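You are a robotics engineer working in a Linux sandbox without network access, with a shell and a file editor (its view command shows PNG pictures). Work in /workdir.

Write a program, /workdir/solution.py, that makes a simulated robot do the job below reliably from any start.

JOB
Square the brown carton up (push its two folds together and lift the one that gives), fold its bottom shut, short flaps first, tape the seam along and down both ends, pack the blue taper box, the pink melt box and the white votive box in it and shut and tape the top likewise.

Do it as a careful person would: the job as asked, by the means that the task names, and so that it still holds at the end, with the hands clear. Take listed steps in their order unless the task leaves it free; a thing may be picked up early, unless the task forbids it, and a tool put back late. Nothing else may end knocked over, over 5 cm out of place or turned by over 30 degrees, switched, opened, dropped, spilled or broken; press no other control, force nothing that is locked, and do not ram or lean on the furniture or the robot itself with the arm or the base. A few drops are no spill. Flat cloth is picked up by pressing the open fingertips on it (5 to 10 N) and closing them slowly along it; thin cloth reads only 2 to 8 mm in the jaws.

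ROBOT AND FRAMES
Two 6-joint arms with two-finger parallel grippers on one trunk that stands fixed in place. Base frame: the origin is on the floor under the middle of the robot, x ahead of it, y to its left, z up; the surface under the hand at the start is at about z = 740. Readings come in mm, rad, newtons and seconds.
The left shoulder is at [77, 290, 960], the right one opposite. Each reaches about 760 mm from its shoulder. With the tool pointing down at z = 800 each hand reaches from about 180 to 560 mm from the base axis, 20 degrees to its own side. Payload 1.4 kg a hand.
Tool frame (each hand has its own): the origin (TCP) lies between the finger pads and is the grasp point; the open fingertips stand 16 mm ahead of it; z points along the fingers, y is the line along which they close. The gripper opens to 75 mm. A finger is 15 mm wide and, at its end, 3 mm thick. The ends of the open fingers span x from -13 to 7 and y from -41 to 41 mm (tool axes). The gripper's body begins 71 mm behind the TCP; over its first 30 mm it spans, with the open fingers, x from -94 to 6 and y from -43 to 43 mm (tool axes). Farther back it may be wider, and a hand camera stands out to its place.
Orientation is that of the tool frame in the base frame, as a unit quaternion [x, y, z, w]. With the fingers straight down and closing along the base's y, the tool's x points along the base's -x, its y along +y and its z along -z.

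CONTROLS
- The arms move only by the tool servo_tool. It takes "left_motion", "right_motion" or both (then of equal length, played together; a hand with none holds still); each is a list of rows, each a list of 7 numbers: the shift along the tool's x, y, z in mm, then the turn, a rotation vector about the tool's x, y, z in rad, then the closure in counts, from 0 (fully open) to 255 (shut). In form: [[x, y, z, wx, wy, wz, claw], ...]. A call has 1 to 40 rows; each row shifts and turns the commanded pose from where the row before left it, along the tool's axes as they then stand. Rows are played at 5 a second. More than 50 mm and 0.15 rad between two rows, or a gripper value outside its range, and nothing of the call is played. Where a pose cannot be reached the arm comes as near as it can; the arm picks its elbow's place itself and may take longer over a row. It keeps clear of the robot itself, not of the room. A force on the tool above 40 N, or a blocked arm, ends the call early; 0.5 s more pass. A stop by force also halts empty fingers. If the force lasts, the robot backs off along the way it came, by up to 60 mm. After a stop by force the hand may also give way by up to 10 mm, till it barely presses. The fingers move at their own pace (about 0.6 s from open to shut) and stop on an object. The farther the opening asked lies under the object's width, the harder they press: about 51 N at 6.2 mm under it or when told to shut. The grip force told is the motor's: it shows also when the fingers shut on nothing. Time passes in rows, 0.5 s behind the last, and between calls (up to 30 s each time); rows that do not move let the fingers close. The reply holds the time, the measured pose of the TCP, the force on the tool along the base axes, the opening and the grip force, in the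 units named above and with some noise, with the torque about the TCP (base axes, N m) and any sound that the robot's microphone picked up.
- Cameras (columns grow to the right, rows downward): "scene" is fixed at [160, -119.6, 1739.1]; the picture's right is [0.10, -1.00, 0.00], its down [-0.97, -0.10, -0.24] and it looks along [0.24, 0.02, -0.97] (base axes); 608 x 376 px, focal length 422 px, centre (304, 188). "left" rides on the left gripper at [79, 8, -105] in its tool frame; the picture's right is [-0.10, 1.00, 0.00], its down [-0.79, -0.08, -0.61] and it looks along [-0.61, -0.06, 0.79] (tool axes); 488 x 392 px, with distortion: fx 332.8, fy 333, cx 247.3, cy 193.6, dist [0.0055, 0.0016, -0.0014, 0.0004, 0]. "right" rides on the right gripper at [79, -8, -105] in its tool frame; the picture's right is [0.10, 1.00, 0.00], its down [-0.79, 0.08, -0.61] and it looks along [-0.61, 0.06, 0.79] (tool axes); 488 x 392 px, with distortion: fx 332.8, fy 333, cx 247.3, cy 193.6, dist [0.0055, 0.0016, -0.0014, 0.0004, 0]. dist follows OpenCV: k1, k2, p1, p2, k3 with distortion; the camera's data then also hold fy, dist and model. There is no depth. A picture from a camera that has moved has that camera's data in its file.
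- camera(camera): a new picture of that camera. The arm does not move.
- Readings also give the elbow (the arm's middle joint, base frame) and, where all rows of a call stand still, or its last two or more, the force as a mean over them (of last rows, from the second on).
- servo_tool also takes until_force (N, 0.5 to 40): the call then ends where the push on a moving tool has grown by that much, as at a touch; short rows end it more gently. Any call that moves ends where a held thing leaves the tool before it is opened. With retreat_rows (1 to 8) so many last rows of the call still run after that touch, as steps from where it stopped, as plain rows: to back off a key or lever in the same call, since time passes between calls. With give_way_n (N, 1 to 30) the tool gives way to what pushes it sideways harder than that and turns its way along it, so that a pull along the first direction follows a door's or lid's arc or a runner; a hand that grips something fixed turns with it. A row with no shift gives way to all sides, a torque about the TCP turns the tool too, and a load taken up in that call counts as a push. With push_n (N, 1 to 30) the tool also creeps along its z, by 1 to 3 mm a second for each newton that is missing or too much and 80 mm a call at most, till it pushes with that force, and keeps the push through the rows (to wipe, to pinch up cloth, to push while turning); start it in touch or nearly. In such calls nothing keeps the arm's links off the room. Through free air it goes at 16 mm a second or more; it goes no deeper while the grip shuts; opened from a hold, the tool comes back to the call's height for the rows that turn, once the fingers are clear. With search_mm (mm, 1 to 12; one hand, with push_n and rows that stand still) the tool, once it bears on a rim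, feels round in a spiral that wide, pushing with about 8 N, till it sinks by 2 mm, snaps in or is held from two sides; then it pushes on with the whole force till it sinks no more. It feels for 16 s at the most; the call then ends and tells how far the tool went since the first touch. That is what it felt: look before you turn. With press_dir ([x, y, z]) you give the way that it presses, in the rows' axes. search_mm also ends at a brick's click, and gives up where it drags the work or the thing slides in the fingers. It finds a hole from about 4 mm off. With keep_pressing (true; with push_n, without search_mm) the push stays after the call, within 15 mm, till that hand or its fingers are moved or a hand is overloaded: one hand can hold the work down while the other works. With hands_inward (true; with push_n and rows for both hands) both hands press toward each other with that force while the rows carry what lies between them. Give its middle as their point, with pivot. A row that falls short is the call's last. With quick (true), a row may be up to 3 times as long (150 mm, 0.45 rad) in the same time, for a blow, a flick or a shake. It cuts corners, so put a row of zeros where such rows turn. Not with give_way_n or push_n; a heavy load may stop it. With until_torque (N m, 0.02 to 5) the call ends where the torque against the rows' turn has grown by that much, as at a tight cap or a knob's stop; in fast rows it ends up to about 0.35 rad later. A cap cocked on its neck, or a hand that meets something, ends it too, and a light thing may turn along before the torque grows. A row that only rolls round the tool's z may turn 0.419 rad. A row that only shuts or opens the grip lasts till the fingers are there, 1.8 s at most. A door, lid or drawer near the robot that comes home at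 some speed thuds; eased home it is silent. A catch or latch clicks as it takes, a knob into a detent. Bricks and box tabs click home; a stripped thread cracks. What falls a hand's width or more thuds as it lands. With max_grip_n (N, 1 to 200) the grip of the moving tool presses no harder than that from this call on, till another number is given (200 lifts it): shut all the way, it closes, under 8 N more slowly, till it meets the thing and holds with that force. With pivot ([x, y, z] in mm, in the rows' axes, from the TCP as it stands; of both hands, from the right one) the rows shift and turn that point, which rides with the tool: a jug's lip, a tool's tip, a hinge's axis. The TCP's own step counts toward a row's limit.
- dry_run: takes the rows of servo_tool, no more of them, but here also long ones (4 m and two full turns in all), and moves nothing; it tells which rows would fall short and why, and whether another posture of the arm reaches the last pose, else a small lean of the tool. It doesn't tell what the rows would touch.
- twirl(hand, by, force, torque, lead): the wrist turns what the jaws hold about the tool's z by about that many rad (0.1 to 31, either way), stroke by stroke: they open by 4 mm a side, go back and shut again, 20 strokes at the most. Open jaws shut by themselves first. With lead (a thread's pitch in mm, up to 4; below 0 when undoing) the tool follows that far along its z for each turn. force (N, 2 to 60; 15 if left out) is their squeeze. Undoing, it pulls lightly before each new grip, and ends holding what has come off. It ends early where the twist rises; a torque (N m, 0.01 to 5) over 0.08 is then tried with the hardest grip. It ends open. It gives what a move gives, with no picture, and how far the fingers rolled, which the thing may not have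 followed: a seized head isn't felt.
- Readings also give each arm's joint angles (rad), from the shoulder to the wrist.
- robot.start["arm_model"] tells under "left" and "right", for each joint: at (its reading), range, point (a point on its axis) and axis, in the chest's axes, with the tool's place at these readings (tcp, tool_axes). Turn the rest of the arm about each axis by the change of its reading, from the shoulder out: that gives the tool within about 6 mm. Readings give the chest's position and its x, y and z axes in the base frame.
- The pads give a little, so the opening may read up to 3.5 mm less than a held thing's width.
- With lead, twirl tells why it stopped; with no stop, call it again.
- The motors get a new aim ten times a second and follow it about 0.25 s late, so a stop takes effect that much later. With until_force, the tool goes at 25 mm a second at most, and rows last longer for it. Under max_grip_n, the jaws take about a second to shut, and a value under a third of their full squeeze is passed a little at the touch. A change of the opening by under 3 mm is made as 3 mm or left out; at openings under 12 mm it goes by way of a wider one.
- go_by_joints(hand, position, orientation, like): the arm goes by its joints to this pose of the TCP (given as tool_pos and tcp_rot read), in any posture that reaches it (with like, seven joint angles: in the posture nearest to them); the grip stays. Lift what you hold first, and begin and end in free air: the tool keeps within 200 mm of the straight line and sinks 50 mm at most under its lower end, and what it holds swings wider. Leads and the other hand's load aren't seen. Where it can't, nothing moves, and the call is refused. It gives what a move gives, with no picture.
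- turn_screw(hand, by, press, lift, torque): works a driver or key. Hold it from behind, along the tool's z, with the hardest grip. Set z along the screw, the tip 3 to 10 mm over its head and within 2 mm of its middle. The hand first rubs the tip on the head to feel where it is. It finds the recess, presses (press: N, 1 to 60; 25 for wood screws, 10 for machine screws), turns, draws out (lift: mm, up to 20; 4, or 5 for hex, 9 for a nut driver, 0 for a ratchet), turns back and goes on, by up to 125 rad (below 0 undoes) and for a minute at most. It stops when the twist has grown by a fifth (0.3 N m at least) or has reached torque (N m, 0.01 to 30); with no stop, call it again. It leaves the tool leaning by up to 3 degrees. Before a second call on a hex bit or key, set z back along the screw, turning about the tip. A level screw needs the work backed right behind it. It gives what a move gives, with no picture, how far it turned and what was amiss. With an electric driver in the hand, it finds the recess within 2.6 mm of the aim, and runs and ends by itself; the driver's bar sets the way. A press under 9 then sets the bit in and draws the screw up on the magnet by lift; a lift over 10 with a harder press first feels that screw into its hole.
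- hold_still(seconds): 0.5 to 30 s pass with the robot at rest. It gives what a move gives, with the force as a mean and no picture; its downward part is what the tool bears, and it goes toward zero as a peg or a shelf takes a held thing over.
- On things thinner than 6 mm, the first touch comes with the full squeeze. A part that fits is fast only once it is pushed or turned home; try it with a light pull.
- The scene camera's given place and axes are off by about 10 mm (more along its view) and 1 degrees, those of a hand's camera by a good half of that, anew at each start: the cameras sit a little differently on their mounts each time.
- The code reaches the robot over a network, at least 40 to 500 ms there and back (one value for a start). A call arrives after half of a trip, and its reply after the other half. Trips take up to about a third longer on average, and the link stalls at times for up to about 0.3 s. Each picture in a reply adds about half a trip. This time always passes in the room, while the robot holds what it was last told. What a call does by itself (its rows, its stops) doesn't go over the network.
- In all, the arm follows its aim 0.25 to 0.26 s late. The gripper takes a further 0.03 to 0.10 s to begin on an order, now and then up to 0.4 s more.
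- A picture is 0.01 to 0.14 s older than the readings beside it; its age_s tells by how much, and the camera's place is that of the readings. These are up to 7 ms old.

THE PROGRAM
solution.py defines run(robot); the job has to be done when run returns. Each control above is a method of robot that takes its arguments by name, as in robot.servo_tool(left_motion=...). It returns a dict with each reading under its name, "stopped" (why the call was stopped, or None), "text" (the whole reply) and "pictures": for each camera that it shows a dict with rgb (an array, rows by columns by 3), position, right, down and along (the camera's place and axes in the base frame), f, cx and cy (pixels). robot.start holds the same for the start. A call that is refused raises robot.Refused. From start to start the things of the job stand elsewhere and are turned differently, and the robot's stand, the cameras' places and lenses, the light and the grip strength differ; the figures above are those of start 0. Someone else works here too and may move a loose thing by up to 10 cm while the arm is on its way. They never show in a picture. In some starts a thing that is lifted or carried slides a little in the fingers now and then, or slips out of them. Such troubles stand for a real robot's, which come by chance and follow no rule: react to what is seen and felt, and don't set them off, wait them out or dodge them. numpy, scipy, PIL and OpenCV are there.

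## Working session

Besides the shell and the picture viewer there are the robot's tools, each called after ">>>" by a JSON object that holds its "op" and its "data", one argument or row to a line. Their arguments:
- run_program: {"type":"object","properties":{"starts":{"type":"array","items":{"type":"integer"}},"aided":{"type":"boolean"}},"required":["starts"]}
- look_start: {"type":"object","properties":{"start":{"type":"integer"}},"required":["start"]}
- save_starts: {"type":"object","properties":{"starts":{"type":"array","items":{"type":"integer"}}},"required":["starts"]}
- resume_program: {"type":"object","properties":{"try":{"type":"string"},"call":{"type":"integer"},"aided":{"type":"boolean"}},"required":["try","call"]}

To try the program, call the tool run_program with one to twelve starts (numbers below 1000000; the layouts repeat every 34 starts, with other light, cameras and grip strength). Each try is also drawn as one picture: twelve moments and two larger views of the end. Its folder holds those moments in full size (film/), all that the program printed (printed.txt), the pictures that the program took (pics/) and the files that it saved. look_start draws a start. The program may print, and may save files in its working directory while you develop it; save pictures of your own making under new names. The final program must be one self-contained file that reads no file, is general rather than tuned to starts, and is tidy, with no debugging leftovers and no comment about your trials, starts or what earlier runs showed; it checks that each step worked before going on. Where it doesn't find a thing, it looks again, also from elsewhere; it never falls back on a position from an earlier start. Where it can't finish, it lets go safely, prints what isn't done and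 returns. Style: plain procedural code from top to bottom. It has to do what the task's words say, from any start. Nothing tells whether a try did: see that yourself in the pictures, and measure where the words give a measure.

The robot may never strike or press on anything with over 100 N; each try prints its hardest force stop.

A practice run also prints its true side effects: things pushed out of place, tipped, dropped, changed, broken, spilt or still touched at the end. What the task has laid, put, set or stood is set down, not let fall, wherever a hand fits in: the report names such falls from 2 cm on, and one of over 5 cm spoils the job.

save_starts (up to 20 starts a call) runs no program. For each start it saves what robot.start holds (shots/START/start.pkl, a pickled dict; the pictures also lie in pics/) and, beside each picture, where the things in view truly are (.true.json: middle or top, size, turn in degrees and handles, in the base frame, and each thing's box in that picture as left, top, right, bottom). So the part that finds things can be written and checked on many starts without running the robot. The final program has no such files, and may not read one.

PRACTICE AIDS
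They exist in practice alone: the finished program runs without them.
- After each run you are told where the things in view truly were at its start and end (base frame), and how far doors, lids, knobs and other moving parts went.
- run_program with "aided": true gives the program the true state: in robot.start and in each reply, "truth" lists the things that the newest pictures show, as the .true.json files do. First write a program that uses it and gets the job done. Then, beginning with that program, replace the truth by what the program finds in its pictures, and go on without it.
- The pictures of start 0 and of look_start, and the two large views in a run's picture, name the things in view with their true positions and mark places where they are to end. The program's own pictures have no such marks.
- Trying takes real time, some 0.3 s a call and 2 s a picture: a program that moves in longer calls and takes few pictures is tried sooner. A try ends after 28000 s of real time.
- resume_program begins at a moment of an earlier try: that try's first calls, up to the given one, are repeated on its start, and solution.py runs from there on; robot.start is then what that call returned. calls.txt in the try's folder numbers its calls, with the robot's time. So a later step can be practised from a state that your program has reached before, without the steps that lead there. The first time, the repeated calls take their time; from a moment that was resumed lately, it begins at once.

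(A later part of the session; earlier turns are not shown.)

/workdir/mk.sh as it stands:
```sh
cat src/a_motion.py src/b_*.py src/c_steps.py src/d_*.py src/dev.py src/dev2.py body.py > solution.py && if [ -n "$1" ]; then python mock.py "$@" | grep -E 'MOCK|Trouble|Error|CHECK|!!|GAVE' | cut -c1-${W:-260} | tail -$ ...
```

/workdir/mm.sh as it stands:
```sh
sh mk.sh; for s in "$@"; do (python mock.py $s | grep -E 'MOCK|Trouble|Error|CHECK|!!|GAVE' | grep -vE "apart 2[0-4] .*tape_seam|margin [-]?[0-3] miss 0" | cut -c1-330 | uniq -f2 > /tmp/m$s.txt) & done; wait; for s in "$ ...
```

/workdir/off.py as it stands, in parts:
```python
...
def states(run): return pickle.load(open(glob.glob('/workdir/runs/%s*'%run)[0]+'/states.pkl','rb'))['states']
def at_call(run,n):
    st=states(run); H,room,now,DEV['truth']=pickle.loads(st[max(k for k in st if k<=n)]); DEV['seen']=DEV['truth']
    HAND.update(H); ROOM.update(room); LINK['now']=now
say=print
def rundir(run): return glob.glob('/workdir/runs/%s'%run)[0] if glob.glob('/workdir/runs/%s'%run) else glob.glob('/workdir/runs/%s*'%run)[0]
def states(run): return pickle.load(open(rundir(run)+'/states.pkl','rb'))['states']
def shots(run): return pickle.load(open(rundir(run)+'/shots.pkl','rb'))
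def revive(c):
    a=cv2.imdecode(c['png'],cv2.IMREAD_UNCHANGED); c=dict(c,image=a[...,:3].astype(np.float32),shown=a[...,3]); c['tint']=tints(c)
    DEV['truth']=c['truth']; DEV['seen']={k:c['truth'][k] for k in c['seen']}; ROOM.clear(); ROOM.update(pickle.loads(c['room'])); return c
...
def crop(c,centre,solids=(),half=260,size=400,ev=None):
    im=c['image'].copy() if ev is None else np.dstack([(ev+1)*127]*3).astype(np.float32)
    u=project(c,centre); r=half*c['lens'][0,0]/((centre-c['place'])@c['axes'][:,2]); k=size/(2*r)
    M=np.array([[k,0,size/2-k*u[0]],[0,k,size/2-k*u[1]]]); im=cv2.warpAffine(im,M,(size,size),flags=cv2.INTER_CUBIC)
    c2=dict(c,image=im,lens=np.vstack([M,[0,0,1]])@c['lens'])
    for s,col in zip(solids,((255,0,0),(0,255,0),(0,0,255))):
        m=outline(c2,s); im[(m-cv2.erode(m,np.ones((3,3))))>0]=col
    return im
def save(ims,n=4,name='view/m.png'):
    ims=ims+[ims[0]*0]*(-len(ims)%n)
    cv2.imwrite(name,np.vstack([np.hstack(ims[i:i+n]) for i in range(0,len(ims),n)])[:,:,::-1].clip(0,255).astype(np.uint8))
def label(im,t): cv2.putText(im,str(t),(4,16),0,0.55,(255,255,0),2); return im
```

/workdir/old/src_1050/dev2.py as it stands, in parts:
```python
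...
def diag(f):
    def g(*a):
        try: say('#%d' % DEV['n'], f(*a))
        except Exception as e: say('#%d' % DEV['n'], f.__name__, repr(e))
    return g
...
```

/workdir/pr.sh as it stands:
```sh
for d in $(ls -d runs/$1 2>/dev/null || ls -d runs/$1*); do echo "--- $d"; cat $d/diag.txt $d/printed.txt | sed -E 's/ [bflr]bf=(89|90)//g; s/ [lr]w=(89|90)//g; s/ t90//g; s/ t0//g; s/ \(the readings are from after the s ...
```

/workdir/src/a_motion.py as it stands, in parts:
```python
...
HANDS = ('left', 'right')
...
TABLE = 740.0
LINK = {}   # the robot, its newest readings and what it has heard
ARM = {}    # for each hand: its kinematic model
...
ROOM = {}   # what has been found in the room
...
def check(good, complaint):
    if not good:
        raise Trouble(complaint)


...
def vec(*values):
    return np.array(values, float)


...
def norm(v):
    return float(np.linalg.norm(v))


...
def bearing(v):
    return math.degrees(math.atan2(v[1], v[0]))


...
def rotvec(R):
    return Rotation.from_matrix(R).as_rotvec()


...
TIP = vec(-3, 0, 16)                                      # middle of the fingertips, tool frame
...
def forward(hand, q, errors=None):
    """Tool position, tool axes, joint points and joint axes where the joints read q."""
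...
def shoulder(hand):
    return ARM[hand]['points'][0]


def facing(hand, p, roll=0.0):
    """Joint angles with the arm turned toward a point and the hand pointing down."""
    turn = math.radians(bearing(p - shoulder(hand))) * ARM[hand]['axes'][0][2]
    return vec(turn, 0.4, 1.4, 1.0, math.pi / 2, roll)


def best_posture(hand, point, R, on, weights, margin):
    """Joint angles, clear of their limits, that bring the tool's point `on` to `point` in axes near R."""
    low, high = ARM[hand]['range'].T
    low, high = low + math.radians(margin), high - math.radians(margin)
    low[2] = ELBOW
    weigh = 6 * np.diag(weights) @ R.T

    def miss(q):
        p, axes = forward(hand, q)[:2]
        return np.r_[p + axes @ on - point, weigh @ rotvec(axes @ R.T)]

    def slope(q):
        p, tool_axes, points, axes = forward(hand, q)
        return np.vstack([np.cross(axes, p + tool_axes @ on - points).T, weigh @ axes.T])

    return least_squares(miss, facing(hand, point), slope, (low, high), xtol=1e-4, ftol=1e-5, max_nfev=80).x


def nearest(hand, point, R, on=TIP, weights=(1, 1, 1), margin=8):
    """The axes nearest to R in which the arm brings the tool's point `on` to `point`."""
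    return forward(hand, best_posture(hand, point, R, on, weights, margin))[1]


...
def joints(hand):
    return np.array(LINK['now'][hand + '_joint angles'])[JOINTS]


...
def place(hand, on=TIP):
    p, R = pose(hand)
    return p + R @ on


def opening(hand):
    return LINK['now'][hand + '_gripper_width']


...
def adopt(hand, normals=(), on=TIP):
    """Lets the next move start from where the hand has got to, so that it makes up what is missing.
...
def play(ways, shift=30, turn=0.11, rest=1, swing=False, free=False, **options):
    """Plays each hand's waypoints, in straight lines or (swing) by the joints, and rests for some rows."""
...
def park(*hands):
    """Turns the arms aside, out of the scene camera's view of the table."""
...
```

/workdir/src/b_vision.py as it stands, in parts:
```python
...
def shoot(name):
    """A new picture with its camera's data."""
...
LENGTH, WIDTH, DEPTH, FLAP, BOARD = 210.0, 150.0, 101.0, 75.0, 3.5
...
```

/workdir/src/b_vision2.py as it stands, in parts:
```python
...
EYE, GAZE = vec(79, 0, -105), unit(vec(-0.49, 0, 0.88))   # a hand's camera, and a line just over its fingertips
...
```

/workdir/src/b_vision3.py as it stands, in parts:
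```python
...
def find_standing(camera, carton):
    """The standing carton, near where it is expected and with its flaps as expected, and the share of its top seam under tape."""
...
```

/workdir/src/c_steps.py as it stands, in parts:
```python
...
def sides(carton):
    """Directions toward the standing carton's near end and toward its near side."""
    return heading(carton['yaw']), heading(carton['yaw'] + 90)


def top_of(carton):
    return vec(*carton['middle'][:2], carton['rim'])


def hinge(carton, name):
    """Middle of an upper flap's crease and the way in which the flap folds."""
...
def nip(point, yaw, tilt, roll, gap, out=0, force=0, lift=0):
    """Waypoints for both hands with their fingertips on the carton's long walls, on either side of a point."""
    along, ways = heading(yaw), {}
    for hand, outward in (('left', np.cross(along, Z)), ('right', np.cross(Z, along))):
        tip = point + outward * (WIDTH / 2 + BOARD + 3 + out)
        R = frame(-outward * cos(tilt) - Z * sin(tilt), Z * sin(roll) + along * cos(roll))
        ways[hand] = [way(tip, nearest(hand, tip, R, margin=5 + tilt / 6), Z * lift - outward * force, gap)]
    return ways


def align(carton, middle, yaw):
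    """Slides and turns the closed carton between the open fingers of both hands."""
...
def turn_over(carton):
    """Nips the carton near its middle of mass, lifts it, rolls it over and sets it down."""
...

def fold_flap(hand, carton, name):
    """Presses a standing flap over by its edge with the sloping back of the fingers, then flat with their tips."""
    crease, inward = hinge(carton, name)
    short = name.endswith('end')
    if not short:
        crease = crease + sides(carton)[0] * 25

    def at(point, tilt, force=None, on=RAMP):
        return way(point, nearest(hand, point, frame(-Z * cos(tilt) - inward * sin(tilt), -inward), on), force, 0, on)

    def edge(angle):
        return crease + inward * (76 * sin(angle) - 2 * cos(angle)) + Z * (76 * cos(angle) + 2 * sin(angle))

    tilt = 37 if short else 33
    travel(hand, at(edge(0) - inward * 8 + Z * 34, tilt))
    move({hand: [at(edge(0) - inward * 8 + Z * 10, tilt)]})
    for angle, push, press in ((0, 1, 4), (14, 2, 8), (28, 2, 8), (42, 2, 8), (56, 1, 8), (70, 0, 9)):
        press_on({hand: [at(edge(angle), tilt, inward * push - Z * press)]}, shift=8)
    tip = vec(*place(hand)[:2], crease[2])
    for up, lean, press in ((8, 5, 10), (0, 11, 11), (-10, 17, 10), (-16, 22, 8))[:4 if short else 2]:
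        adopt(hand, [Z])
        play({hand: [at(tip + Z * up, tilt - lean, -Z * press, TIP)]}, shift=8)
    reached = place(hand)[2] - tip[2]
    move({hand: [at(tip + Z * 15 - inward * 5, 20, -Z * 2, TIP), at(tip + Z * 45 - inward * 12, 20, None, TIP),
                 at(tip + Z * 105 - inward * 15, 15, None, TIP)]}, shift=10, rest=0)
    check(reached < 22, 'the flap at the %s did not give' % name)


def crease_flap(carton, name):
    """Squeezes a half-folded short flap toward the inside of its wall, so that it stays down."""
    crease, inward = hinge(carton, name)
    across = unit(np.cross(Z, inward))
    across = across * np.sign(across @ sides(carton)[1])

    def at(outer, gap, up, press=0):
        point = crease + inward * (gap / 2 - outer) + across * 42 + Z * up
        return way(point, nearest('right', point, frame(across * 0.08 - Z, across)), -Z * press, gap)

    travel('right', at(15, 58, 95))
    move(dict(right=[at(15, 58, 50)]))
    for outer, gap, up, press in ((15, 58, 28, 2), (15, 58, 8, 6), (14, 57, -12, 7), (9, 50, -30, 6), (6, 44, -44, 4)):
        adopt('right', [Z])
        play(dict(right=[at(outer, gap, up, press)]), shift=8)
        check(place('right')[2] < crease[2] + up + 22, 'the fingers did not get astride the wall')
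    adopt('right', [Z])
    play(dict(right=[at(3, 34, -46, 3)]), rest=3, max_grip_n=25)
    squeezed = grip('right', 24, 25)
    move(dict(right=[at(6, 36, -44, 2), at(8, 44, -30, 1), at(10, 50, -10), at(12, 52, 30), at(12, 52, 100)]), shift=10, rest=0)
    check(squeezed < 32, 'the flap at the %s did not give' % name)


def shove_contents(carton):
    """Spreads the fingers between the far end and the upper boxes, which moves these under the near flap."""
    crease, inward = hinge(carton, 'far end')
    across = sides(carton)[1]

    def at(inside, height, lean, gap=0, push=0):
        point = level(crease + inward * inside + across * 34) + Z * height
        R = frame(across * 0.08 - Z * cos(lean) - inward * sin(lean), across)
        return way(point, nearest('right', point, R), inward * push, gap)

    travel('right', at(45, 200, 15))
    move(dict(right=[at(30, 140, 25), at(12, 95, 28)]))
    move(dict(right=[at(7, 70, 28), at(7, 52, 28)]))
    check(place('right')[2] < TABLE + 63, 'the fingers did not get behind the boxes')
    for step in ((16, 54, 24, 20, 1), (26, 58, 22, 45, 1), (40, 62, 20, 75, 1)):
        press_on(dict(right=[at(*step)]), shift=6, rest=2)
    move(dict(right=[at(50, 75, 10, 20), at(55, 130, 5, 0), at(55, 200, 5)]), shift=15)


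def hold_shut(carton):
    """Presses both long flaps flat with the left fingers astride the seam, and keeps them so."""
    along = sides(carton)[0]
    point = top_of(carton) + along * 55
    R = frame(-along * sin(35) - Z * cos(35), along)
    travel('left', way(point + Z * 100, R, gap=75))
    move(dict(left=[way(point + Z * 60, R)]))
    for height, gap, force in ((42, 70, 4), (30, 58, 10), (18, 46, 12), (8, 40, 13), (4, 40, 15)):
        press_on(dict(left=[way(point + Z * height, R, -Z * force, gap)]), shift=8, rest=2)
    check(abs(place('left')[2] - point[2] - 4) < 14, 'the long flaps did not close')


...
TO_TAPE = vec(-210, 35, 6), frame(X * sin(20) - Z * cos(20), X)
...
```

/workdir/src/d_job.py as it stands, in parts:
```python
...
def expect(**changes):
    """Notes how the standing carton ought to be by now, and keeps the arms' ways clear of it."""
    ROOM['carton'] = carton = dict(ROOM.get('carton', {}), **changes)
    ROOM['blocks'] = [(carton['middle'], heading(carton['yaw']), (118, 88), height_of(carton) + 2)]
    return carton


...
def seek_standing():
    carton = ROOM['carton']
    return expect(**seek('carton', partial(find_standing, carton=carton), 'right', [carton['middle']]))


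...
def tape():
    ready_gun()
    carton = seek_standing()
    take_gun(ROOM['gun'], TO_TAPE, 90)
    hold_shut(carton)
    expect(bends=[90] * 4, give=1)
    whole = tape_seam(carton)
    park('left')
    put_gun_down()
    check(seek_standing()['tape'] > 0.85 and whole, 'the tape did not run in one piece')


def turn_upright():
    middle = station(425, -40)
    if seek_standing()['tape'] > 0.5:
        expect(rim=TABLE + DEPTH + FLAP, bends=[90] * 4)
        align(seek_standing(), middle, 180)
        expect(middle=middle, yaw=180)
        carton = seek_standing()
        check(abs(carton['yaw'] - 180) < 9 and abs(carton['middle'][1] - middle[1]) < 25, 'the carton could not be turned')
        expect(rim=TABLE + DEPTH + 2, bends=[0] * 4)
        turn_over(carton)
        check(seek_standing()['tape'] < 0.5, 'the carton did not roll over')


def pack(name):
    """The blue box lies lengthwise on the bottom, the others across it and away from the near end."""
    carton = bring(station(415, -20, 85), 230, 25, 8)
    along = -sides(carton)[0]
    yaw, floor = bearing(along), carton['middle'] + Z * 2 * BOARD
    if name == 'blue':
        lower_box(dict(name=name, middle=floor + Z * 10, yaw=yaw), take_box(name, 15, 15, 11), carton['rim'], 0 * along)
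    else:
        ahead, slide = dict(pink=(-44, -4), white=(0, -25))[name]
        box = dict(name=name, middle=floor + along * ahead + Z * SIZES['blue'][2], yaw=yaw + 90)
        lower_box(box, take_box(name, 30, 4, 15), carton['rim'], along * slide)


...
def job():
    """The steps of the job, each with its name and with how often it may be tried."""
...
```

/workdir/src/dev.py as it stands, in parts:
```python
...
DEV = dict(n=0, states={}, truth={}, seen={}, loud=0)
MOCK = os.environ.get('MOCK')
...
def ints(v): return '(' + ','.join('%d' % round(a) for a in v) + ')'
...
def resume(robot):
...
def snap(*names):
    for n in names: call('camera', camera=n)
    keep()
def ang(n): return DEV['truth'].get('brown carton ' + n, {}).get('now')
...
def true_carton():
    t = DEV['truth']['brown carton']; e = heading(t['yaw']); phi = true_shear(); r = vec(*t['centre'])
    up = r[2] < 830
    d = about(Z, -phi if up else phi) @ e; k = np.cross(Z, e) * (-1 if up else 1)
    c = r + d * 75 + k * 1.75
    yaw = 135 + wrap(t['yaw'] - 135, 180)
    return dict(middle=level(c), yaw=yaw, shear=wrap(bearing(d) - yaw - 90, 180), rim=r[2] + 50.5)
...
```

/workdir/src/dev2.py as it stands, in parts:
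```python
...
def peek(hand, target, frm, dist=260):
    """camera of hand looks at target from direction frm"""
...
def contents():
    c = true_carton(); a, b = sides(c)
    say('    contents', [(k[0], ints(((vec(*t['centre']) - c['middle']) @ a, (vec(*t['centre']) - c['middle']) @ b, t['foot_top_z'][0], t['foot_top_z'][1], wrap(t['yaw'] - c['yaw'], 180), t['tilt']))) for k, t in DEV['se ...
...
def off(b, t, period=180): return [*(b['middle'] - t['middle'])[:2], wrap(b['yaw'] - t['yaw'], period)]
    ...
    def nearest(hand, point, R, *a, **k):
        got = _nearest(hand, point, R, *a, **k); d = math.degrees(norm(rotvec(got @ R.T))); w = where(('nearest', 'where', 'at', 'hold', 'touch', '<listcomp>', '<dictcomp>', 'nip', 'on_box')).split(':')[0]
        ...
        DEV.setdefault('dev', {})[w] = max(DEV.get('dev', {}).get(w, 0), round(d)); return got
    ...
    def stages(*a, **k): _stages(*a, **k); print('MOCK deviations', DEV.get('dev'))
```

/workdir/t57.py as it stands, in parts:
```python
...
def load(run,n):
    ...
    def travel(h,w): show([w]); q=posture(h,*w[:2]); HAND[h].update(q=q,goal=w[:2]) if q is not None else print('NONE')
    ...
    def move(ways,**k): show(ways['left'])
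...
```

```bash
cd /workdir; cat > t58.py <<'E'
exec(open('t57.py').read().split("if __name__")[0])
for s in (1,2,5,16,22,23,26):
    run='091_start%d'%s; old=pickle.load(open(rundir(run)+'/states.pkl','rb'))
    ks=[k for k,w in old['where'].items() if w=='tape_seam:1387'][:1]; k=ks[0]
    load(run,k+2 if s in (2,16) else k); c=ROOM['carton']; q=joints('right'); p,R,pts,_=forward('right',q)
    print(s,ints([*c['middle'][:2],c['yaw']]),'true',ints([*true_carton()['middle'][:2],true_carton()['yaw']]),'q',ints(np.degrees(q)),'tcp',ints(p),'elbow',ints(pts[2]),'j4',ints(pts[3]),'j5',ints(pts[4]),'cam',ints(p+R@EYE), 'Lq',ints(np.degrees(joints('left'))[:3]))
E
python t58.py; G='#(29[0-9]|30[0-9]|31[01])' V='^   #' sh pr.sh 091_start2 | cut -c1-150
```

```text
1 (418,-114,145) true (417,-116,145) q (96,-13,138,-15,143,-41) tcp (180,42,1046) elbow (61,-332,1216) j4 (40,-97,1126) j5 (32,-15,1138) cam (135,-79,1024) Lq (32,32,83)
2 (418,-101,145) true (532,-7,141) q (97,-4,140,-28,147,-37) tcp (192,49,998) elbow (79,-300,1220) j4 (54,-89,1084) j5 (45,-6,1093) cam (146,-73,977) Lq (30,25,94)
5 (416,-123,145) true (417,-127,145) q (98,-12,136,-15,149,-38) tcp (175,33,1043) elbow (75,-338,1213) j4 (38,-104,1125) j5 (26,-22,1134) cam (129,-88,1021) Lq (34,29,88)
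16 (418,-120,148) true (518,-25,145) q (100,-17,118,7,149,-36) tcp (171,28,1142) elbow (88,-363,1215) j4 (40,-116,1224) j5 (24,-34,1234) cam (131,-95,1121) Lq (33,28,89)
22 (431,-130,146) true (430,-127,145) q (98,-13,137,-17,147,-37) tcp (184,29,1040) elbow (85,-343,1212) j4 (48,-110,1123) j5 (35,-28,1132) cam (140,-93,1020) Lq (31,36,78)
23 (414,-123,144) true (411,-128,144) q (98,-11,136,-13,147,-42) tcp (178,39,1045) elbow (69,-328,1219) j4 (38,-95,1128) j5 (28,-13,1137) cam (130,-81,1024) Lq (32,31,85)
26 (417,-120,144) true (413,-123,144) q (96,-10,135,-14,146,-41) tcp (182,44,1050) elbow (59,-325,1218) j4 (38,-90,1129) j5 (31,-7,1141) cam (132,-75,1027) Lq (33,32,84)
--- runs/091_start2
!! #292 tape the bottom: a move fell short tape:1571 tape_seam:1387 fly:1358
#304 s gun  (427,-416,72) err(2,-2,1) fit(73,100)
#305 s standing  at(522,-16,144,-4,90,90,90,90) fit(68,90)
!! #311 tape the bottom: stopped in row 5 (right hand): the held thing left the tool; the comma tape:1568 take_gun:1313
```

```bash
cd /workdir; cat > t59.py <<'E'
import sys
exec(open('t57.py').read().split("if __name__")[0])
run=sys.argv[1]; old=pickle.load(open(rundir(run)+'/states.pkl','rb')); ARM.update(old['arm']); last=None
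for k in range(int(sys.argv[2]),int(sys.argv[3])+1):
    if k in old['states']:
        at_call(run,k); t=true_carton(); a,b=sides(ROOM['carton']); top=top_of(ROOM['carton']); rel=lambda p: ints([(p-top)@a,(p-top)@b,p[2]-top[2]])
        part='bottom' if t['rim']>900 else 'top'; roller=TO_TAPE[1].T@-TO_TAPE[0]
        line='c%s y%d f%s'%(rel(top_of(t)),t['yaw'],ints([ang('%s %s flap'%(n,part)) or 0 for n in ('front','back')]))
        print(k,old['where'][k].split(':')[0][:5],line,'L',rel(place('left')),ints(LINK['now']['left_ft_force']),'R',rel(place('right',roller)))
E
python t59.py 091_start2 255 290 | awk 'NR%2'
```

```text
255 hold_ c(1,-4,0) y145 f(38,31) L (54,4,101) (-3,7,-3) R (-224,136,-51)
257 hold_ c(1,-11,0) y142 f(38,38) L (59,6,39) (-1,-1,4) R (-225,136,-50)
259 hold_ c(-5,-42,0) y136 f(38,32) L (67,1,9) (-2,-2,16) R (-225,136,-50)
261 hold_ c(-12,-45,0) y137 f(38,30) L (58,2,7) (-6,2,22) R (-225,136,-49)
263 tape_ c(-12,-45,0) y137 f(38,30) L (57,1,7) (-6,3,21) R (-153,-4,-53)
265 tape_ c(-11,-46,0) y137 f(38,30) L (57,1,7) (-6,4,22) R (-124,1,-54)
267 tape_ c(-11,-46,0) y137 f(38,30) L (57,1,7) (-6,3,22) R (-123,1,-31)
269 tape_ c(-11,-46,0) y137 f(38,30) L (57,1,7) (-5,2,20) R (-94,-14,9)
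271 tape_ c(-11,-46,0) y137 f(38,24) L (57,1,7) (-6,2,21) R (-94,2,7)
273 tape_ c(-11,-46,0) y137 f(38,26) L (57,1,7) (-6,3,21) R (-91,0,1)
275 tape_ c(-11,-46,2) y137 f(38,18) L (57,1,7) (-7,4,20) R (-55,-4,8)
277 stead c(-16,-68,4) y130 f(38,35) L (54,-23,24) (-5,-3,4) R (-33,-9,10)
279 stead c(-24,-86,0) y128 f(38,37) L (55,-40,4) (-6,-5,13) R (-27,-5,5)
281 tape_ c(-24,-88,0) y128 f(38,37) L (55,-41,4) (-9,-6,12) R (-22,-18,27)
283 tape_ c(-37,-127,0) y136 f(38,36) L (40,-68,3) (-2,-1,13) R (54,35,-52)
285 tape_ c(-39,-140,0) y138 f(38,35) L (37,-77,0) (-2,0,13) R (50,12,-105)
287 tape_ c(-39,-140,0) y138 f(38,35) L (36,-77,0) (-2,-1,12) R (60,-5,-100)
289 tape_ c(-39,-141,0) y138 f(38,35) L (36,-77,0) (-3,-1,12) R (88,-14,-60)
```

```bash
cd /workdir; cat > t60.py <<'E'
import sys
exec(open('t57.py').read().split("if __name__")[0])
for run in sys.argv[1:]:
  old=pickle.load(open(rundir(run)+'/states.pkl','rb')); ARM.update(old['arm']); M={i:n for i,n,_ in json.load(open(rundir(run)+'/marks.json'))}
  for i,name in ((11,'far side'),(12,'near side')):
    out=[]
    ks=[k for k in range(M[i],M[i+1]) if old['where'].get(k,'').startswith('fold_flap') and k in old['states']][-10:]
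    for k in ks:
        at_call(run,k); t=true_carton(); cr,inw=hinge(t,name); p=place('left')-cr
        out.append('%d@%d,%d'%(ang('front bottom flap' if name=='far side' else 'back bottom flap') or 0,p@inw,p[2]))
    print(run[9:],name[:4],' '.join(out[3:]))
E
python t60.py 091_start{1,2,5,16,22,23,26}
```

```text
1 far  12@-11,63 18@-3,61 59@36,28 65@35,21 72@11,1 70@6,0 37@-13,108
1 near 12@-4,66 31@17,56 49@36,39 48@34,41 70@19,4 67@11,2 34@-8,113
2 far  25@8,68 60@43,36 64@42,32 71@37,22 73@17,12 67@9,9 38@-9,106
2 near 16@-11,70 34@10,60 49@24,45 49@24,45 54@25,36 63@6,10 31@-19,108
5 far  15@-7,64 58@36,31 64@35,24 68@38,19 74@11,4 69@4,1 38@-13,109
5 near 19@-7,64 50@26,40 50@26,40 58@31,32 72@22,8 80@21,5 41@6,104
16 far  14@-4,69 53@36,40 58@39,36 67@42,24 74@9,5 69@4,5 37@-13,106
16 near 15@-14,69 47@21,44 51@23,41 56@22,36 70@11,10 65@6,8 35@-10,105
22 far  13@1,65 40@32,50 53@43,38 71@46,16 74@15,2 70@6,0 38@-10,108
22 near 12@-15,65 20@-4,61 49@24,38 50@24,38 71@14,3 69@7,1 36@0,113
23 far  11@-11,66 36@18,52 57@34,33 68@36,19 72@12,4 68@5,2 36@-15,107
23 near 14@-6,66 23@4,62 48@31,41 48@29,42 76@20,4 78@22,4 40@7,106
26 far  15@-8,67 53@33,39 59@35,32 70@35,18 71@18,10 68@8,5 37@-9,107
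26 near 15@-3,67 40@25,53 49@33,44 55@35,38 73@23,8 77@22,7 39@7,113
```

```bash
cd /workdir; python -c "
import json
for s in (5,22,23): print(s,[(i,n,int(t[0])) for i,n,t in json.load(open('runs/091_start%d/marks.json'%s)) if i>=7])"; ls -ld --time-style=full-iso runs/091_start{4,30,11,16,2,5,26}/printed.txt | awk '{print $7,$9}' | cut -c1-60
```

```text
5 [(7, 127, 384), (8, 142, 415), (9, 155, 451), (10, 172, 498), (11, 185, 534), (12, 209, 597), (13, 223, 637), (14, 301, 845), (14, 438, 1211)]
22 [(7, 131, 346), (8, 146, 375), (9, 190, 481), (10, 207, 523), (11, 220, 558), (12, 244, 617), (13, 258, 654), (14, 341, 844), (14, 478, 1170)]
23 [(7, 140, 395), (8, 155, 423), (9, 168, 453), (10, 185, 493), (11, 214, 555), (12, 238, 610), (13, 252, 644), (14, 330, 820), (14, 467, 1136)]
12:37:33.113252386 runs/091_start11/printed.txt
12:44:19.149234151 runs/091_start16/printed.txt
12:49:19.385678274 runs/091_start2/printed.txt
13:06:50.405173468 runs/091_start26/printed.txt
12:19:54.145299943 runs/091_start30/printed.txt
12:19:21.894820311 runs/091_start4/printed.txt
12:59:10.697194113 runs/091_start5/printed.txt
```

```bash
cd /workdir; cat > ed.py <<'E'
def sub(f,a,b,n=1):
    s=open(f).read(); assert s.count(a)>=1,(f,a); open(f,'w').write(s.replace(a,b,n))
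def between(f,a,b,new):
    s=open(f).read(); i=s.index(a); j=s.index(b,i); open(f,'w').write(s[:i]+new+s[j:])
A='src/a_motion.py'; V='src/b_vision.py'; V2='src/b_vision2.py'; W='src/b_vision3.py'; C='src/c_steps.py'; D='src/d_job.py'
E
python - <<'E'
exec(open('ed.py').read())
between(A,"    weigh = 6 * np.diag(weights) @ R.T","def nearest",'''
    def miss(q, weigh):
        p, axes = forward(hand, q)[:2]
        return np.r_[p + axes @ on - point, weigh @ rotvec(axes @ R.T)]

    def slope(q, weigh):
        p, tool_axes, points, axes = forward(hand, q)
        return np.vstack([np.cross(axes, p + tool_axes @ on - points).T, weigh @ axes.T])

    q = facing(hand, point)
    for scale in (60, 6):
        q = least_squares(miss, q, slope, (low, high), xtol=1e-3, ftol=1e-4, max_nfev=60, args=(scale * np.diag(weights) @ R.T,)).x
    return q


''')
sub(C,'''    tip = vec(*place(hand)[:2], crease[2])
    for up, lean, press in ((8, 5, 10), (0, 11, 11), (-10, 17, 10), (-16, 22, 8))[:4 if short else 2]:
        adopt(hand, [Z])
        play({hand: [at(tip + Z * up, tilt - lean, -Z * press, TIP)]}, shift=8)
''','''    if short:
        tip, presses = vec(*place(hand)[:2], crease[2]), ((8, 5, 0, 10), (0, 11, 0, 11), (-10, 17, 0, 10), (-16, 22, 0, 8))
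    else:
        tip, presses = crease + inward * 46, ((16, 6, 3, 9), (4, 12, 1.5, 11), (0, 16, 0, 12))
    for up, lean, push, press in presses:
        adopt(hand, [Z])
        play({hand: [at(tip + Z * up, tilt - lean, inward * push - Z * press, TIP)]}, shift=8)
''')
between(C,"    travel('right', at(15, 58, 95))","def shove_contents",'''    def work(station, **options):
        """The flap springs about between the jaws, so a stop for a thing that has left them does not count."""
        for _ in range(4):
            try:
                adopt('right', [Z])
                return play(dict(right=[at(*station)]), shift=8, **options)
            except Trouble as trouble:
                check('left the tool' in str(trouble), str(trouble))

    travel('right', at(15, 58, 95))
    move(dict(right=[at(15, 58, 50)]))
    for outer, gap, up, press in ((15, 58, 28, 2), (15, 58, 8, 6), (14, 57, -12, 7), (9, 50, -30, 6), (6, 44, -44, 4)):
        work((outer, gap, up, press))
        check(place('right')[2] < crease[2] + up + 22, 'the fingers did not get astride the wall')
    for gap in (34, 24):
        work((5, gap, -46, 3), rest=3, max_grip_n=25)
    squeezed = opening('right')
    for station in ((6, 36, -44, 2), (8, 44, -30, 1), (10, 50, -10), (12, 52, 30), (12, 52, 100)):
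        work(station, rest=0, free=True)
    check(squeezed < 32, 'the flap at the %s did not give' % name)


''')
sub(C,"((42, 70, 4), (30, 58, 10),","((42, 75, 4), (30, 62, 10),")
sub(D,'''    expect(bends=[90] * 4, give=1)
    whole''','''    held = find_standing(shoot('scene'), dict(carton, bends=[90] * 4, give=1))
    check(held and norm(held['middle'] - carton['middle']) < 16, 'the long flaps did not close')
    expect(bends=[90] * 4, give=1)
    whole''')
E
python t57.py | grep -c NONE; python t57.py | tail -8 | paste -sd' ' | sed 's/  */ /g'
cat > body.py <<'E'
def after(index):
    name = job()[index][0]
    if name.startswith('pack'): contents()
    if name.startswith('tape') and not MOCK:
        with suppress(Trouble):
            c = seek_standing(); a, b = sides(c); top = top_of(c)
            peek('left', top + a * 108 - Z * 25, a + Z * 0.7, 230); park('left')
            peek('right', top - a * 108 - Z * 25, -a + Z * 0.7, 230); park('right')
def body(robot):
    DEV['gun'] = 0
    stages(robot, after=after)
E
cp body.py body_std.py; sh mm.sh 4 30
cat > body.py <<'E'
def body(robot):
    resume(robot)
    middle = station(425, -40)
    align(seek_standing(), middle, 180); expect(middle=middle, yaw=180); carton = seek_standing()
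    def at(up, tilt, roll, out=0, force=0):
        return nip(carton['middle'] + Z * up, carton['yaw'], tilt, roll, 0, out, force, 0.7 * (up > 115 and force > 0))
    for hand in HANDS: travel(hand, at(140, 30, -98, 45)[hand][0])
    for h, tilt, roll, force in ((102, 30, -98, 18), (104, 20, -98, 11), (104, 20, -98, 18), (110, 12, -98, 11), (110, 12, -98, 18), (102, 12, -45, 11), (102, 12, 0, 11), (102, 25, 0, 11), (102, 12, 45, 11), (102, 14, 72, 11), (102, 26, 80, 11)):
        move(at(h + 15, tilt, roll, 20)); move(at(h, tilt, roll, 10))
        for f in (2, force): play(at(h, tilt, roll, 0, f), shift=5)
        snap('scene'); z0 = [place(k) for k in HANDS]
        play(at(h + 30, tilt, roll, 0, force), shift=8); t = DEV['truth']['brown carton']; z1 = [place(k) for k in HANDS]
        say((h, tilt, roll, force), 'lift %d' % (t['centre'][2] - 866), 'tips', ints([z1[i][2] - z0[i][2] for i in (0, 1)]), 'sep %d' % norm((z1[0] - z1[1])[:2]), 'F', ints([LINK['now'][k + '_ft_force'][1] for k in HANDS]))
        play(at(h + 2, tilt, roll, 0, force), shift=8); play(at(h + 2, tilt, roll), shift=5)
        carton['middle'] = true_carton()['middle']
E
sh mk.sh
```

```text
0
091_start30 (538,24,740) (25,71,28,57,88,91) (599,1,840) (25,70,30,56,89,91) (608,-3,807) (25,74,30,51,89,91) (608,-3,781) (25,77,30,49,89,91) (570,10,780) (25,75,30,60,89,91) (531,24,780) (25,74,32,69,89,91) (538,21,806) (25,72,31,70,89,91) (535,23,856) (25,65,33,72,89,91)
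-- 4
MOCK deviations {'within_reach': 51, 'take_box': 10, 'lay_box': 0, 'hook_box': 42, 'drag_flat': 9, 'pin_lower_layer': 7, 'lift_off': 12, 'fold_flap': 24, 'crease_flap': 20, 'work': 21, 'carry': 10, 'steady': 0, 'align': 22, 'turn_over': 0, 'lower_box': 16, 'shove_contents': 9}
MOCK END, time 1299
-- 30
true_carton:1791 <- contents:1826 <- after:1898 <- stages:1768 <- stages:1895 <- body:1906 <- run:1782 KeyError('brown carton')
MOCK END, time 759
```

>>> {"op": "resume_program", "data": {
  "try": "091_start5",
  "call": 301,
  "aided": true
}}

```text
start 5: the program ran to its end; ended at 1033 s after 103 calls; force stops 0; side effects: carton is still touched; carton back is still touched; picture: runs/092_start5/film.png
truly, at the start (base frame, mm): brown carton middle [428.0, -58.0, 742.0], turned -73.0 degrees; blue taper box middle [564.0, 310.0, 753.0], turned 2.0 degrees; brown carton inside top [386.0, -71.0, 818.0], turned -73.0 degrees; pink melt box middle [342.0, 209.0, 757.0], turned -169.0 degrees; white votive box middle [554.0, 181.0, 760.0], turned -54.0 degrees; purple wax rosette middle [398.0, 386.0, 766.0], turned 132.0 degrees; teal wax rosette middle [458.0, 386.0, 766.0], turned -154.0 degrees; brown carton left bottom flap middle [338.0, -54.0, 748.0], turned to 0.0 degrees (shut 90.0, open 0.0); brown carton front bottom flap middle [343.0, -84.0, 742.0], turned to 0.0 degrees (shut 90.0, open 0.0); brown carton back bottom flap middle [388.0, -227.0, 751.0], turned to 0.0 degrees (shut 90.0, open 0.0); pink wax bloom middle [398.0, 444.0, 766.0], turned 95.0 degrees; brown carton left wall middle [419.0, -29.0, 748.0], turned to 2.0 degrees (shut 90.0, open 0.0); tall wax cactus middle [518.0, 415.0, 782.0], turned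 -117.0 degrees; plant board middle [458.0, 415.0, 750.0], turned -90.0 degrees; brown carton back wall middle [472.0, -201.0, 751.0], turned to 178.0 degrees (shut 90.0, open 0.0); brown carton left top flap middle [501.0, -4.0, 748.0], turned to 0.0 degrees (shut 90.0, open 0.0)
truly, at the end (base frame, mm): brown carton middle [458.0, 36.0, 866.0], turned -180.0 degrees; blue taper box middle [303.0, 511.0, 753.0], turned 90.0 degrees; brown carton inside top [458.0, -41.0, 911.0], turned -180.0 degrees; pink melt box middle [301.0, 666.0, 757.0], turned -90.0 degrees; white votive box middle [306.0, 342.0, 760.0], turned 90.0 degrees; brown carton back wall middle [452.0, -117.0, 866.0], turned to 92.5 degrees (shut 90.0, open 0.0); brown carton back top flap middle [452.0, -117.0, 778.0], turned to 0.8 degrees (shut 90.0, open 0.0); brown carton front top flap middle [458.0, 36.0, 778.0], turned to 0.1 degrees (shut 90.0, open 0.0); brown carton front bottom flap middle [458.0, -2.0, 917.0], turned to 89.9 degrees (shut 90.0, open 0.0); brown carton back bottom flap middle [452.0, -79.0, 918.0], turned to 89.2 degrees (shut 90.0, open 0.0); brown carton right bottom flap middle [386.0, -42.0, 912.0], turned to 92.4 degrees (shut 90.0, open 0.0); brown carton left bottom flap middle [524.0, -39.0, 912.0], turned to 91.3 degrees (shut 90.0, open 0.0); brown carton right wall middle [348.0, -41.0, 866.0], turned to 87.5 degrees (shut 90.0, open 0.0); brown carton left wall middle [562.0, -40.0, 866.0], turned to 87.5 degrees (shut 90.0, open 0.0); brown carton right top flap middle [348.0, -41.0, 782.0], turned to 0.0 degrees (shut 90.0, open 0.0); brown carton left top flap middle [562.0, -40.0, 782.0], turned to 0.0 degrees (shut 90.0, open 0.0)
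truly, parts that move: brown carton left bottom flap turns from 90 (shut) to 0 (open) degrees: 0 at the start, 0 to 160.2 on the way, 91.3 at the end; brown carton front bottom flap turns from 90 (shut) to 0 (open) degrees: 0 at the start, -0.2 to 90.2 on the way, 89.9 at the end; brown carton back bottom flap turns from 90 (shut) to 0 (open) degrees: 0 at the start, -17.4 to 90.4 on the way, 89.2 at the end; brown carton left wall turns from 90 (shut) to 0 (open) degrees: 2 at the start, 2 to 135 on the way, 87.5 at the end; brown carton back wall turns from 90 (shut) to 0 (open) degrees: 178 at the start, 45 to 178 on the way, 92.5 at the end; brown carton left top flap turns from 90 (shut) to 0 (open) degrees: 0 at the start, 0 to 0 on the way, 0 at the end; brown carton front top flap turns from 90 (shut) to 0 (open) degrees: 0 at the start, -3.5 to 4.9 on the way, 0.1 at the end; brown carton back top flap turns from 90 (shut) to 0 (open) degrees: 0 at the start, -3 to 5.2 on the way, 0.8 at the end
resumed (np.float64(1.0), '091_start5', 14, 301)
```

```bash
cd /workdir; sh pr.sh 092
```

```text
--- runs/092_start5
#302 s standing  at(413,-122,146,-3,90,90,90,90) fit(50,99)
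#314 s standing  at(430,-39,179,-3,90,90,90,90) fit(48,98)
(102, 30, -98, 18) lift 31 tips (65,20) sep 145 F (12,-10)
(104, 20, -98, 11) lift 0 tips (29,29) sep 152 F (9,-10)
(104, 20, -98, 18) lift 0 tips (34,30) sep 149 F (16,-15)
(110, 12, -98, 11) lift 28 tips (31,34) sep 152 F (9,-9)
(110, 12, -98, 18) lift 34 tips (36,29) sep 149 F (16,-13)
(102, 12, -45, 11) lift 27 tips (29,30) sep 152 F (9,-7)
(102, 12, 0, 11) lift 23 tips (26,34) sep 152 F (7,-7)
(102, 25, 0, 11) lift 0 tips (34,33) sep 151 F (9,-9)
(102, 12, 45, 11) lift 28 tips (30,29) sep 154 F (8,-8)
(102, 14, 72, 11) lift 34 tips (36,29) sep 155 F (8,-8)
(102, 26, 80, 11) lift 0 tips (35,30) sep 158 F (12,-10)
resumed (np.float64(1.0), '091_start5', 14, 301)
```

```bash
cd /workdir
python - <<'E'
exec(open('ed.py').read())
between(C,"    for hand in HANDS:\n        travel(hand, at(140, 30, -98, 45)","def fold_flap",'''    for hand in HANDS:
        travel(hand, at(140, 18, -98, 45)[hand][0])
    move(at(102, 13, -98, 10))
    for force in (2, 13):
        play(at(102, 13, -98, 0, force), shift=5)
    for step in ((135, 11, -98), (168, 9, -90), (168, 9, -45), (168, 9, 0), (160, 9, 40), (135, 10, 60), (110, 12, 66), (92, 14, 70)):
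        play(at(*step, 0, 13), shift=8, turn=0.08, rest=0)
    play(at(84, 21, 72, 0, 6), shift=5)
    move(at(90, 24, 72, 12), shift=5)
    move(at(125, 26, 72, 45), shift=15)


''')
sub(C,"nearest(hand, tip, R, margin=5 + tilt / 6)","nearest(hand, tip, R, weights=(1, 1, 0.2), margin=6)")
between(D,"def turn_upright():","def pack(",'''def turn_upright():
    middle = station(425, min(-40, ROOM['left'] - 250))
    yaw = bearing((shoulder('left') + shoulder('right')) / 2 - middle) % 360
    if seek_standing()['tape'] > 0.5:
        expect(rim=TABLE + DEPTH + FLAP, bends=[90] * 4)
        align(seek_standing(), middle, yaw)
        expect(middle=middle, yaw=yaw)
        carton = seek_standing()
        check(abs(carton['yaw'] - yaw) < 9 and abs(carton['middle'][1] - middle[1]) < 25, 'the carton could not be turned')
        expect(rim=TABLE + DEPTH + 2, bends=[0] * 4)
        turn_over(carton)
        check(seek_standing()['tape'] < 0.5, 'the carton did not roll over')


''')
E
cp body_std.py body.py; sed -i "s/    DEV\['gun'\] = 0/    DEV['gun'] = 0; DEV['boxes'] = 0/" body.py; sh mm.sh 12 0
```

```text
-- 12
MOCK deviations {'within_reach': 68, 'take_box': 7, 'lay_box': 0, 'hook_box': 49, 'drag_flat': 27, 'pin_lower_layer': 0, 'lift_off': 12, 'fold_flap': 24, 'crease_flap': 20, 'work': 21, 'carry': 10, 'steady': 0, 'align': 32, 'turn_over': 0, 'lower_box': 16, 'shove_contents': 9}
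MOCK END, time 1334
-- 0
MOCK deviations {'within_reach': 14, 'take_box': 0, 'lay_box': 0, 'hook_box': 12, 'drag_flat': 5, 'pin_lower_layer': 0, 'lift_off': 11, 'fold_flap': 23, 'crease_flap': 17, 'work': 17, 'carry': 8, 'steady': 0, 'align': 29, 'turn_over': 0, 'lower_box': 14, 'shove_contents': 5}
MOCK END, time 1280
```

>>> {"op": "resume_program", "data": {
  "try": "091_start5",
  "call": 301,
  "aided": true
}}

```text
start 5: the program ran to its end; ended at 1665 s after 316 calls; force stops 0; side effects: none; picture: runs/093_start5/film.png
truly, at the start (base frame, mm): brown carton middle [428.0, -58.0, 742.0], turned -73.0 degrees; blue taper box middle [564.0, 310.0, 753.0], turned 2.0 degrees; brown carton inside top [386.0, -71.0, 818.0], turned -73.0 degrees; pink melt box middle [342.0, 209.0, 757.0], turned -169.0 degrees; white votive box middle [554.0, 181.0, 760.0], turned -54.0 degrees; purple wax rosette middle [398.0, 386.0, 766.0], turned 132.0 degrees; teal wax rosette middle [458.0, 386.0, 766.0], turned -154.0 degrees; brown carton left bottom flap middle [338.0, -54.0, 748.0], turned to 0.0 degrees (shut 90.0, open 0.0); brown carton front bottom flap middle [343.0, -84.0, 742.0], turned to 0.0 degrees (shut 90.0, open 0.0); brown carton back bottom flap middle [388.0, -227.0, 751.0], turned to 0.0 degrees (shut 90.0, open 0.0); pink wax bloom middle [398.0, 444.0, 766.0], turned 95.0 degrees; brown carton left wall middle [419.0, -29.0, 748.0], turned to 2.0 degrees (shut 90.0, open 0.0); tall wax cactus middle [518.0, 415.0, 782.0], turned -117.0 degrees; plant board middle [458.0, 415.0, 750.0], turned -90.0 degrees; brown carton back wall middle [472.0, -201.0, 751.0], turned to 178.0 degrees (shut 90.0, open 0.0); brown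 carton left top flap middle [501.0, -4.0, 748.0], turned to 0.0 degrees (shut 90.0, open 0.0)
truly, at the end (base frame, mm): brown carton middle [397.0, -164.0, 792.0], turned 142.0 degrees
truly, parts that move: brown carton left bottom flap turns from 90 (shut) to 0 (open) degrees: 0 at the start, 0 to 91.8 on the way, 89.7 at the end; brown carton front bottom flap turns from 90 (shut) to 0 (open) degrees: 0 at the start, 0 to 90.2 on the way, 90 at the end; brown carton back bottom flap turns from 90 (shut) to 0 (open) degrees: 0 at the start, 0 to 90 on the way, 90 at the end; brown carton left wall turns from 90 (shut) to 0 (open) degrees: 2 at the start, 2 to 87.6 on the way, 87.5 at the end; brown carton back wall turns from 90 (shut) to 0 (open) degrees: 178 at the start, 92.4 to 178 on the way, 92.5 at the end; brown carton left top flap turns from 90 (shut) to 0 (open) degrees: 0 at the start, -1.2 to 149.8 on the way, 90 at the end; brown carton right bottom flap turns from 90 (shut) to 0 (open) degrees: 93 at the start, 89.7 to 93 on the way, 89.7 at the end; brown carton right wall turns from 90 (shut) to 0 (open) degrees: 87.6 at the start, 87.5 to 87.6 on the way, 87.5 at the end
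resumed (np.float64(1.0), '091_start5', 14, 301)
got to 29 troubles in []
```

```bash
cd /workdir; V='s standing|s gun' W=190 sh pr.sh 093
```

```text
--- runs/093_start5
 #334 935s == 15 pack the blue box root(436,38,792) y-4
#346 l box  blue (303,511,270) err(2,4,0) fit(78,100)
#353 l box  blue (357,501,269) err(2,2,-1) fit(69,81)
#355 l box  blue (357,501,269) err(4,2,0) fit(79,91)
   #365 lower_box:1301 the left forearm leant on something, up to 5 N
   #366 grip:370 the left forearm leant on something, up to 5 N
   #367 lower_box:1303 the left forearm leant on something, up to 5 N
    contents [('b', '(-3,-16,747,774,0,0)'), ('p', '(450,532,740,774,40,0)'), ('w', '(205,320,740,780,40,0)')] (420,-21) 50
 #368 1027s == 16 pack the pink box root(359,26,793) y50 lw=87 rw=87
#372 l box  pink (301,666,270) err(5,6,0) fit(77,100)
    contents [('b', '(-3,-16,747,774,0,0)'), ('p', '(-41,-3,773,808,-90,0)'), ('w', '(205,320,740,780,40,0)')] (420,-21) 50
 #386 1077s == 17 pack the white box root(359,26,793) y50 lw=87 rw=87
#390 l box  white (306,342,270) err(1,2,0) fit(86,85)
    contents [('b', '(-4,-16,747,773,0,0)'), ('p', '(-52,-6,773,808,-84,0)'), ('w', '(3,-3,773,814,89,0)')] (420,-21) 50
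 #404 1126s == 18 turn the carton round root(359,26,793) y50 lw=87 rw=87
 #416 1166s == 19 fold the near short top flap root(358,-137,793) y125
 #431 1196s == 20 crease that flap root(358,-136,792) y124 lw=87 rtf=75 rw=87
   #440 work:1158 stopped in row 3 (right hand): the held thing left the tool
 #451 1240s == 21 make room for the far flap root(355,-133,792) y123 lw=87 rtf=88 rw=87
 #461 1267s == 22 fold the far short top flap root(359,-139,792) y125 lw=87 rtf=88 rw=87
 #478 1309s == 23 crease that flap root(360,-140,792) y125 ltf=73 lw=87 rtf=88 rw=87
 #495 1350s == 24 fold the far long top flap root(360,-137,792) y125 ltf=88 rtf=88 rw=87
 #520 1413s == 25 fold the near long top flap root(392,-179,792) y144 btf=45 ltf=88 rtf=88 rw=87
 #535 1454s == 26 tape the top root(397,-164,792) y143 btf=45 ftf=47 ltf=88 rtf=88 rw=87
   #556 tape_seam:1382 heard: rip
   #557 tape_seam:1383 heard: rip
   #560 tape_seam:1389 heard: rip
   #563 tape_seam:1391 heard: rip
   #564 tape_seam:1391 heard: rip
   #569 tape_seam:1394 heard: rip
   #570 tape_seam:1394 heard: rip
   #571 tape_seam:1394 heard: rip, rip
   #572 tape_seam:1394 heard: rip
   #573 tape_seam:1394 heard: rip
   #574 tape_seam:1399 heard: rip
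   #579 tape_seam:1402 heard: rip
   #582 tape_seam:1404 heard: rip
   #583 tape_seam:1405 heard: rip, snap, rip
   #586 tape_seam:1406 heard: snap
no peek
 #601 1629s == 27 put the tape gun back root(397,-164,792) y142
#604 r gun  (418,-415,69) err(-1,1,0) fit(72,78)
 #616 1663s == 28 get the hands clear root(397,-164,792) y142
 #617 1664s == 29 end root(397,-164,792) y142
resumed (np.float64(1.0), '091_start5', 14, 301)
got to 29 troubles in []
```

```bash
cd /workdir; mkdir -p old/src_1435; cp src/* old/src_1435/; python - <<'E'
exec(open('/workdir/off.py').read())
S=shots('093_start5'); ims=[]
for n in (403,460,534,597,600):
    c=revive(min(S,key=lambda c:abs(c['n']-n)+(c['name']=='scene' and n==600)*5)); t=true_carton()
    ims.append(label(crop(c,top_of(t) if c['name']=='scene' else top_of(t)-sides(t)[0]*60,(),170 if c['name']=='scene' else 130,300),c['n']))
save(ims,5)
print([(c['n'],c['name'][0]) for c in S][-10:])
E
ls -l --time-style=full-iso runs/093_start5/pics | awk 'NR==2||NR==12||NR==30{print $7,$9}'; G='#(59|60)[0-9].*standing' sh pr.sh 093
```

```text
[(522, 's'), (537, 's'), (538, 's'), (550, 's'), (596, 's'), (597, 's'), (599, 'l'), (602, 's'), (604, 'r'), (615, 's')]
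00:00:00.000000000 349_scene.json
00:00:00.000000000 392_scene.json
00:00:00.000000000 464_scene.json
--- runs/093_start5
#596 s standing  at(439,-100,143,2,90,90,90,90) fit(49,99)
#597 s standing  at(439,-100,143,2,90,90,90,90) fit(50,99)
```

View /workdir/view/m.png

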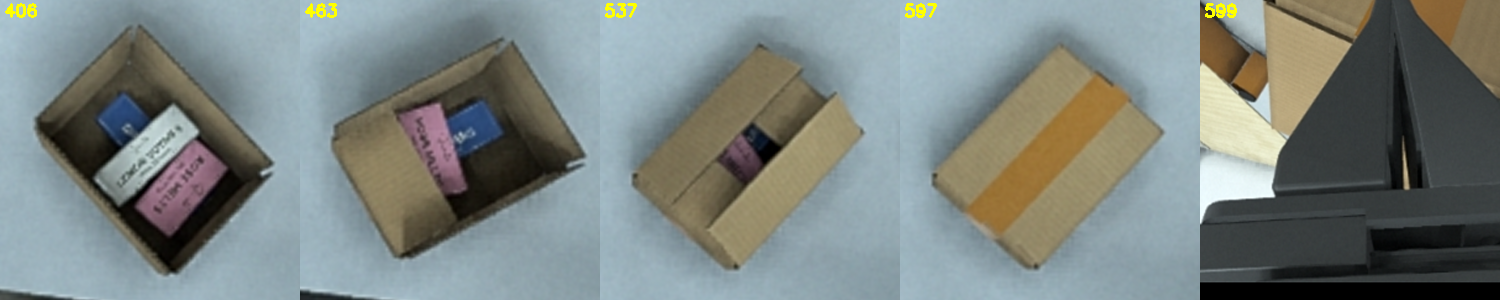

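```bash
cd /workdir; python - <<'E'
import cv2
im=cv2.imread('runs/093_start5/film.png'); print(im.shape); h=im.shape[0]
cv2.imwrite('view/m.png',cv2.resize(im[int(h*0.6):],None,fx=0.75,fy=0.75,interpolation=cv2.INTER_AREA))
E
ls runs/093_start5 runs/093_start5/film | paste -sd' '
```

```text
(1000, 1280, 3)
runs/093_start5: calls.txt diag.txt film film.png marks.json pics printed.txt shots.pkl solution.py states.pkl  runs/093_start5/film: 00_843s.png 01_881s.png 02_933s.png 03_1013s.png 04_1134s.png 05_1167s.png 06_1273s.png 07_1356s.png 08_1463s.png 09_1573s.png 10_1612s.png 11_1665s.png
```

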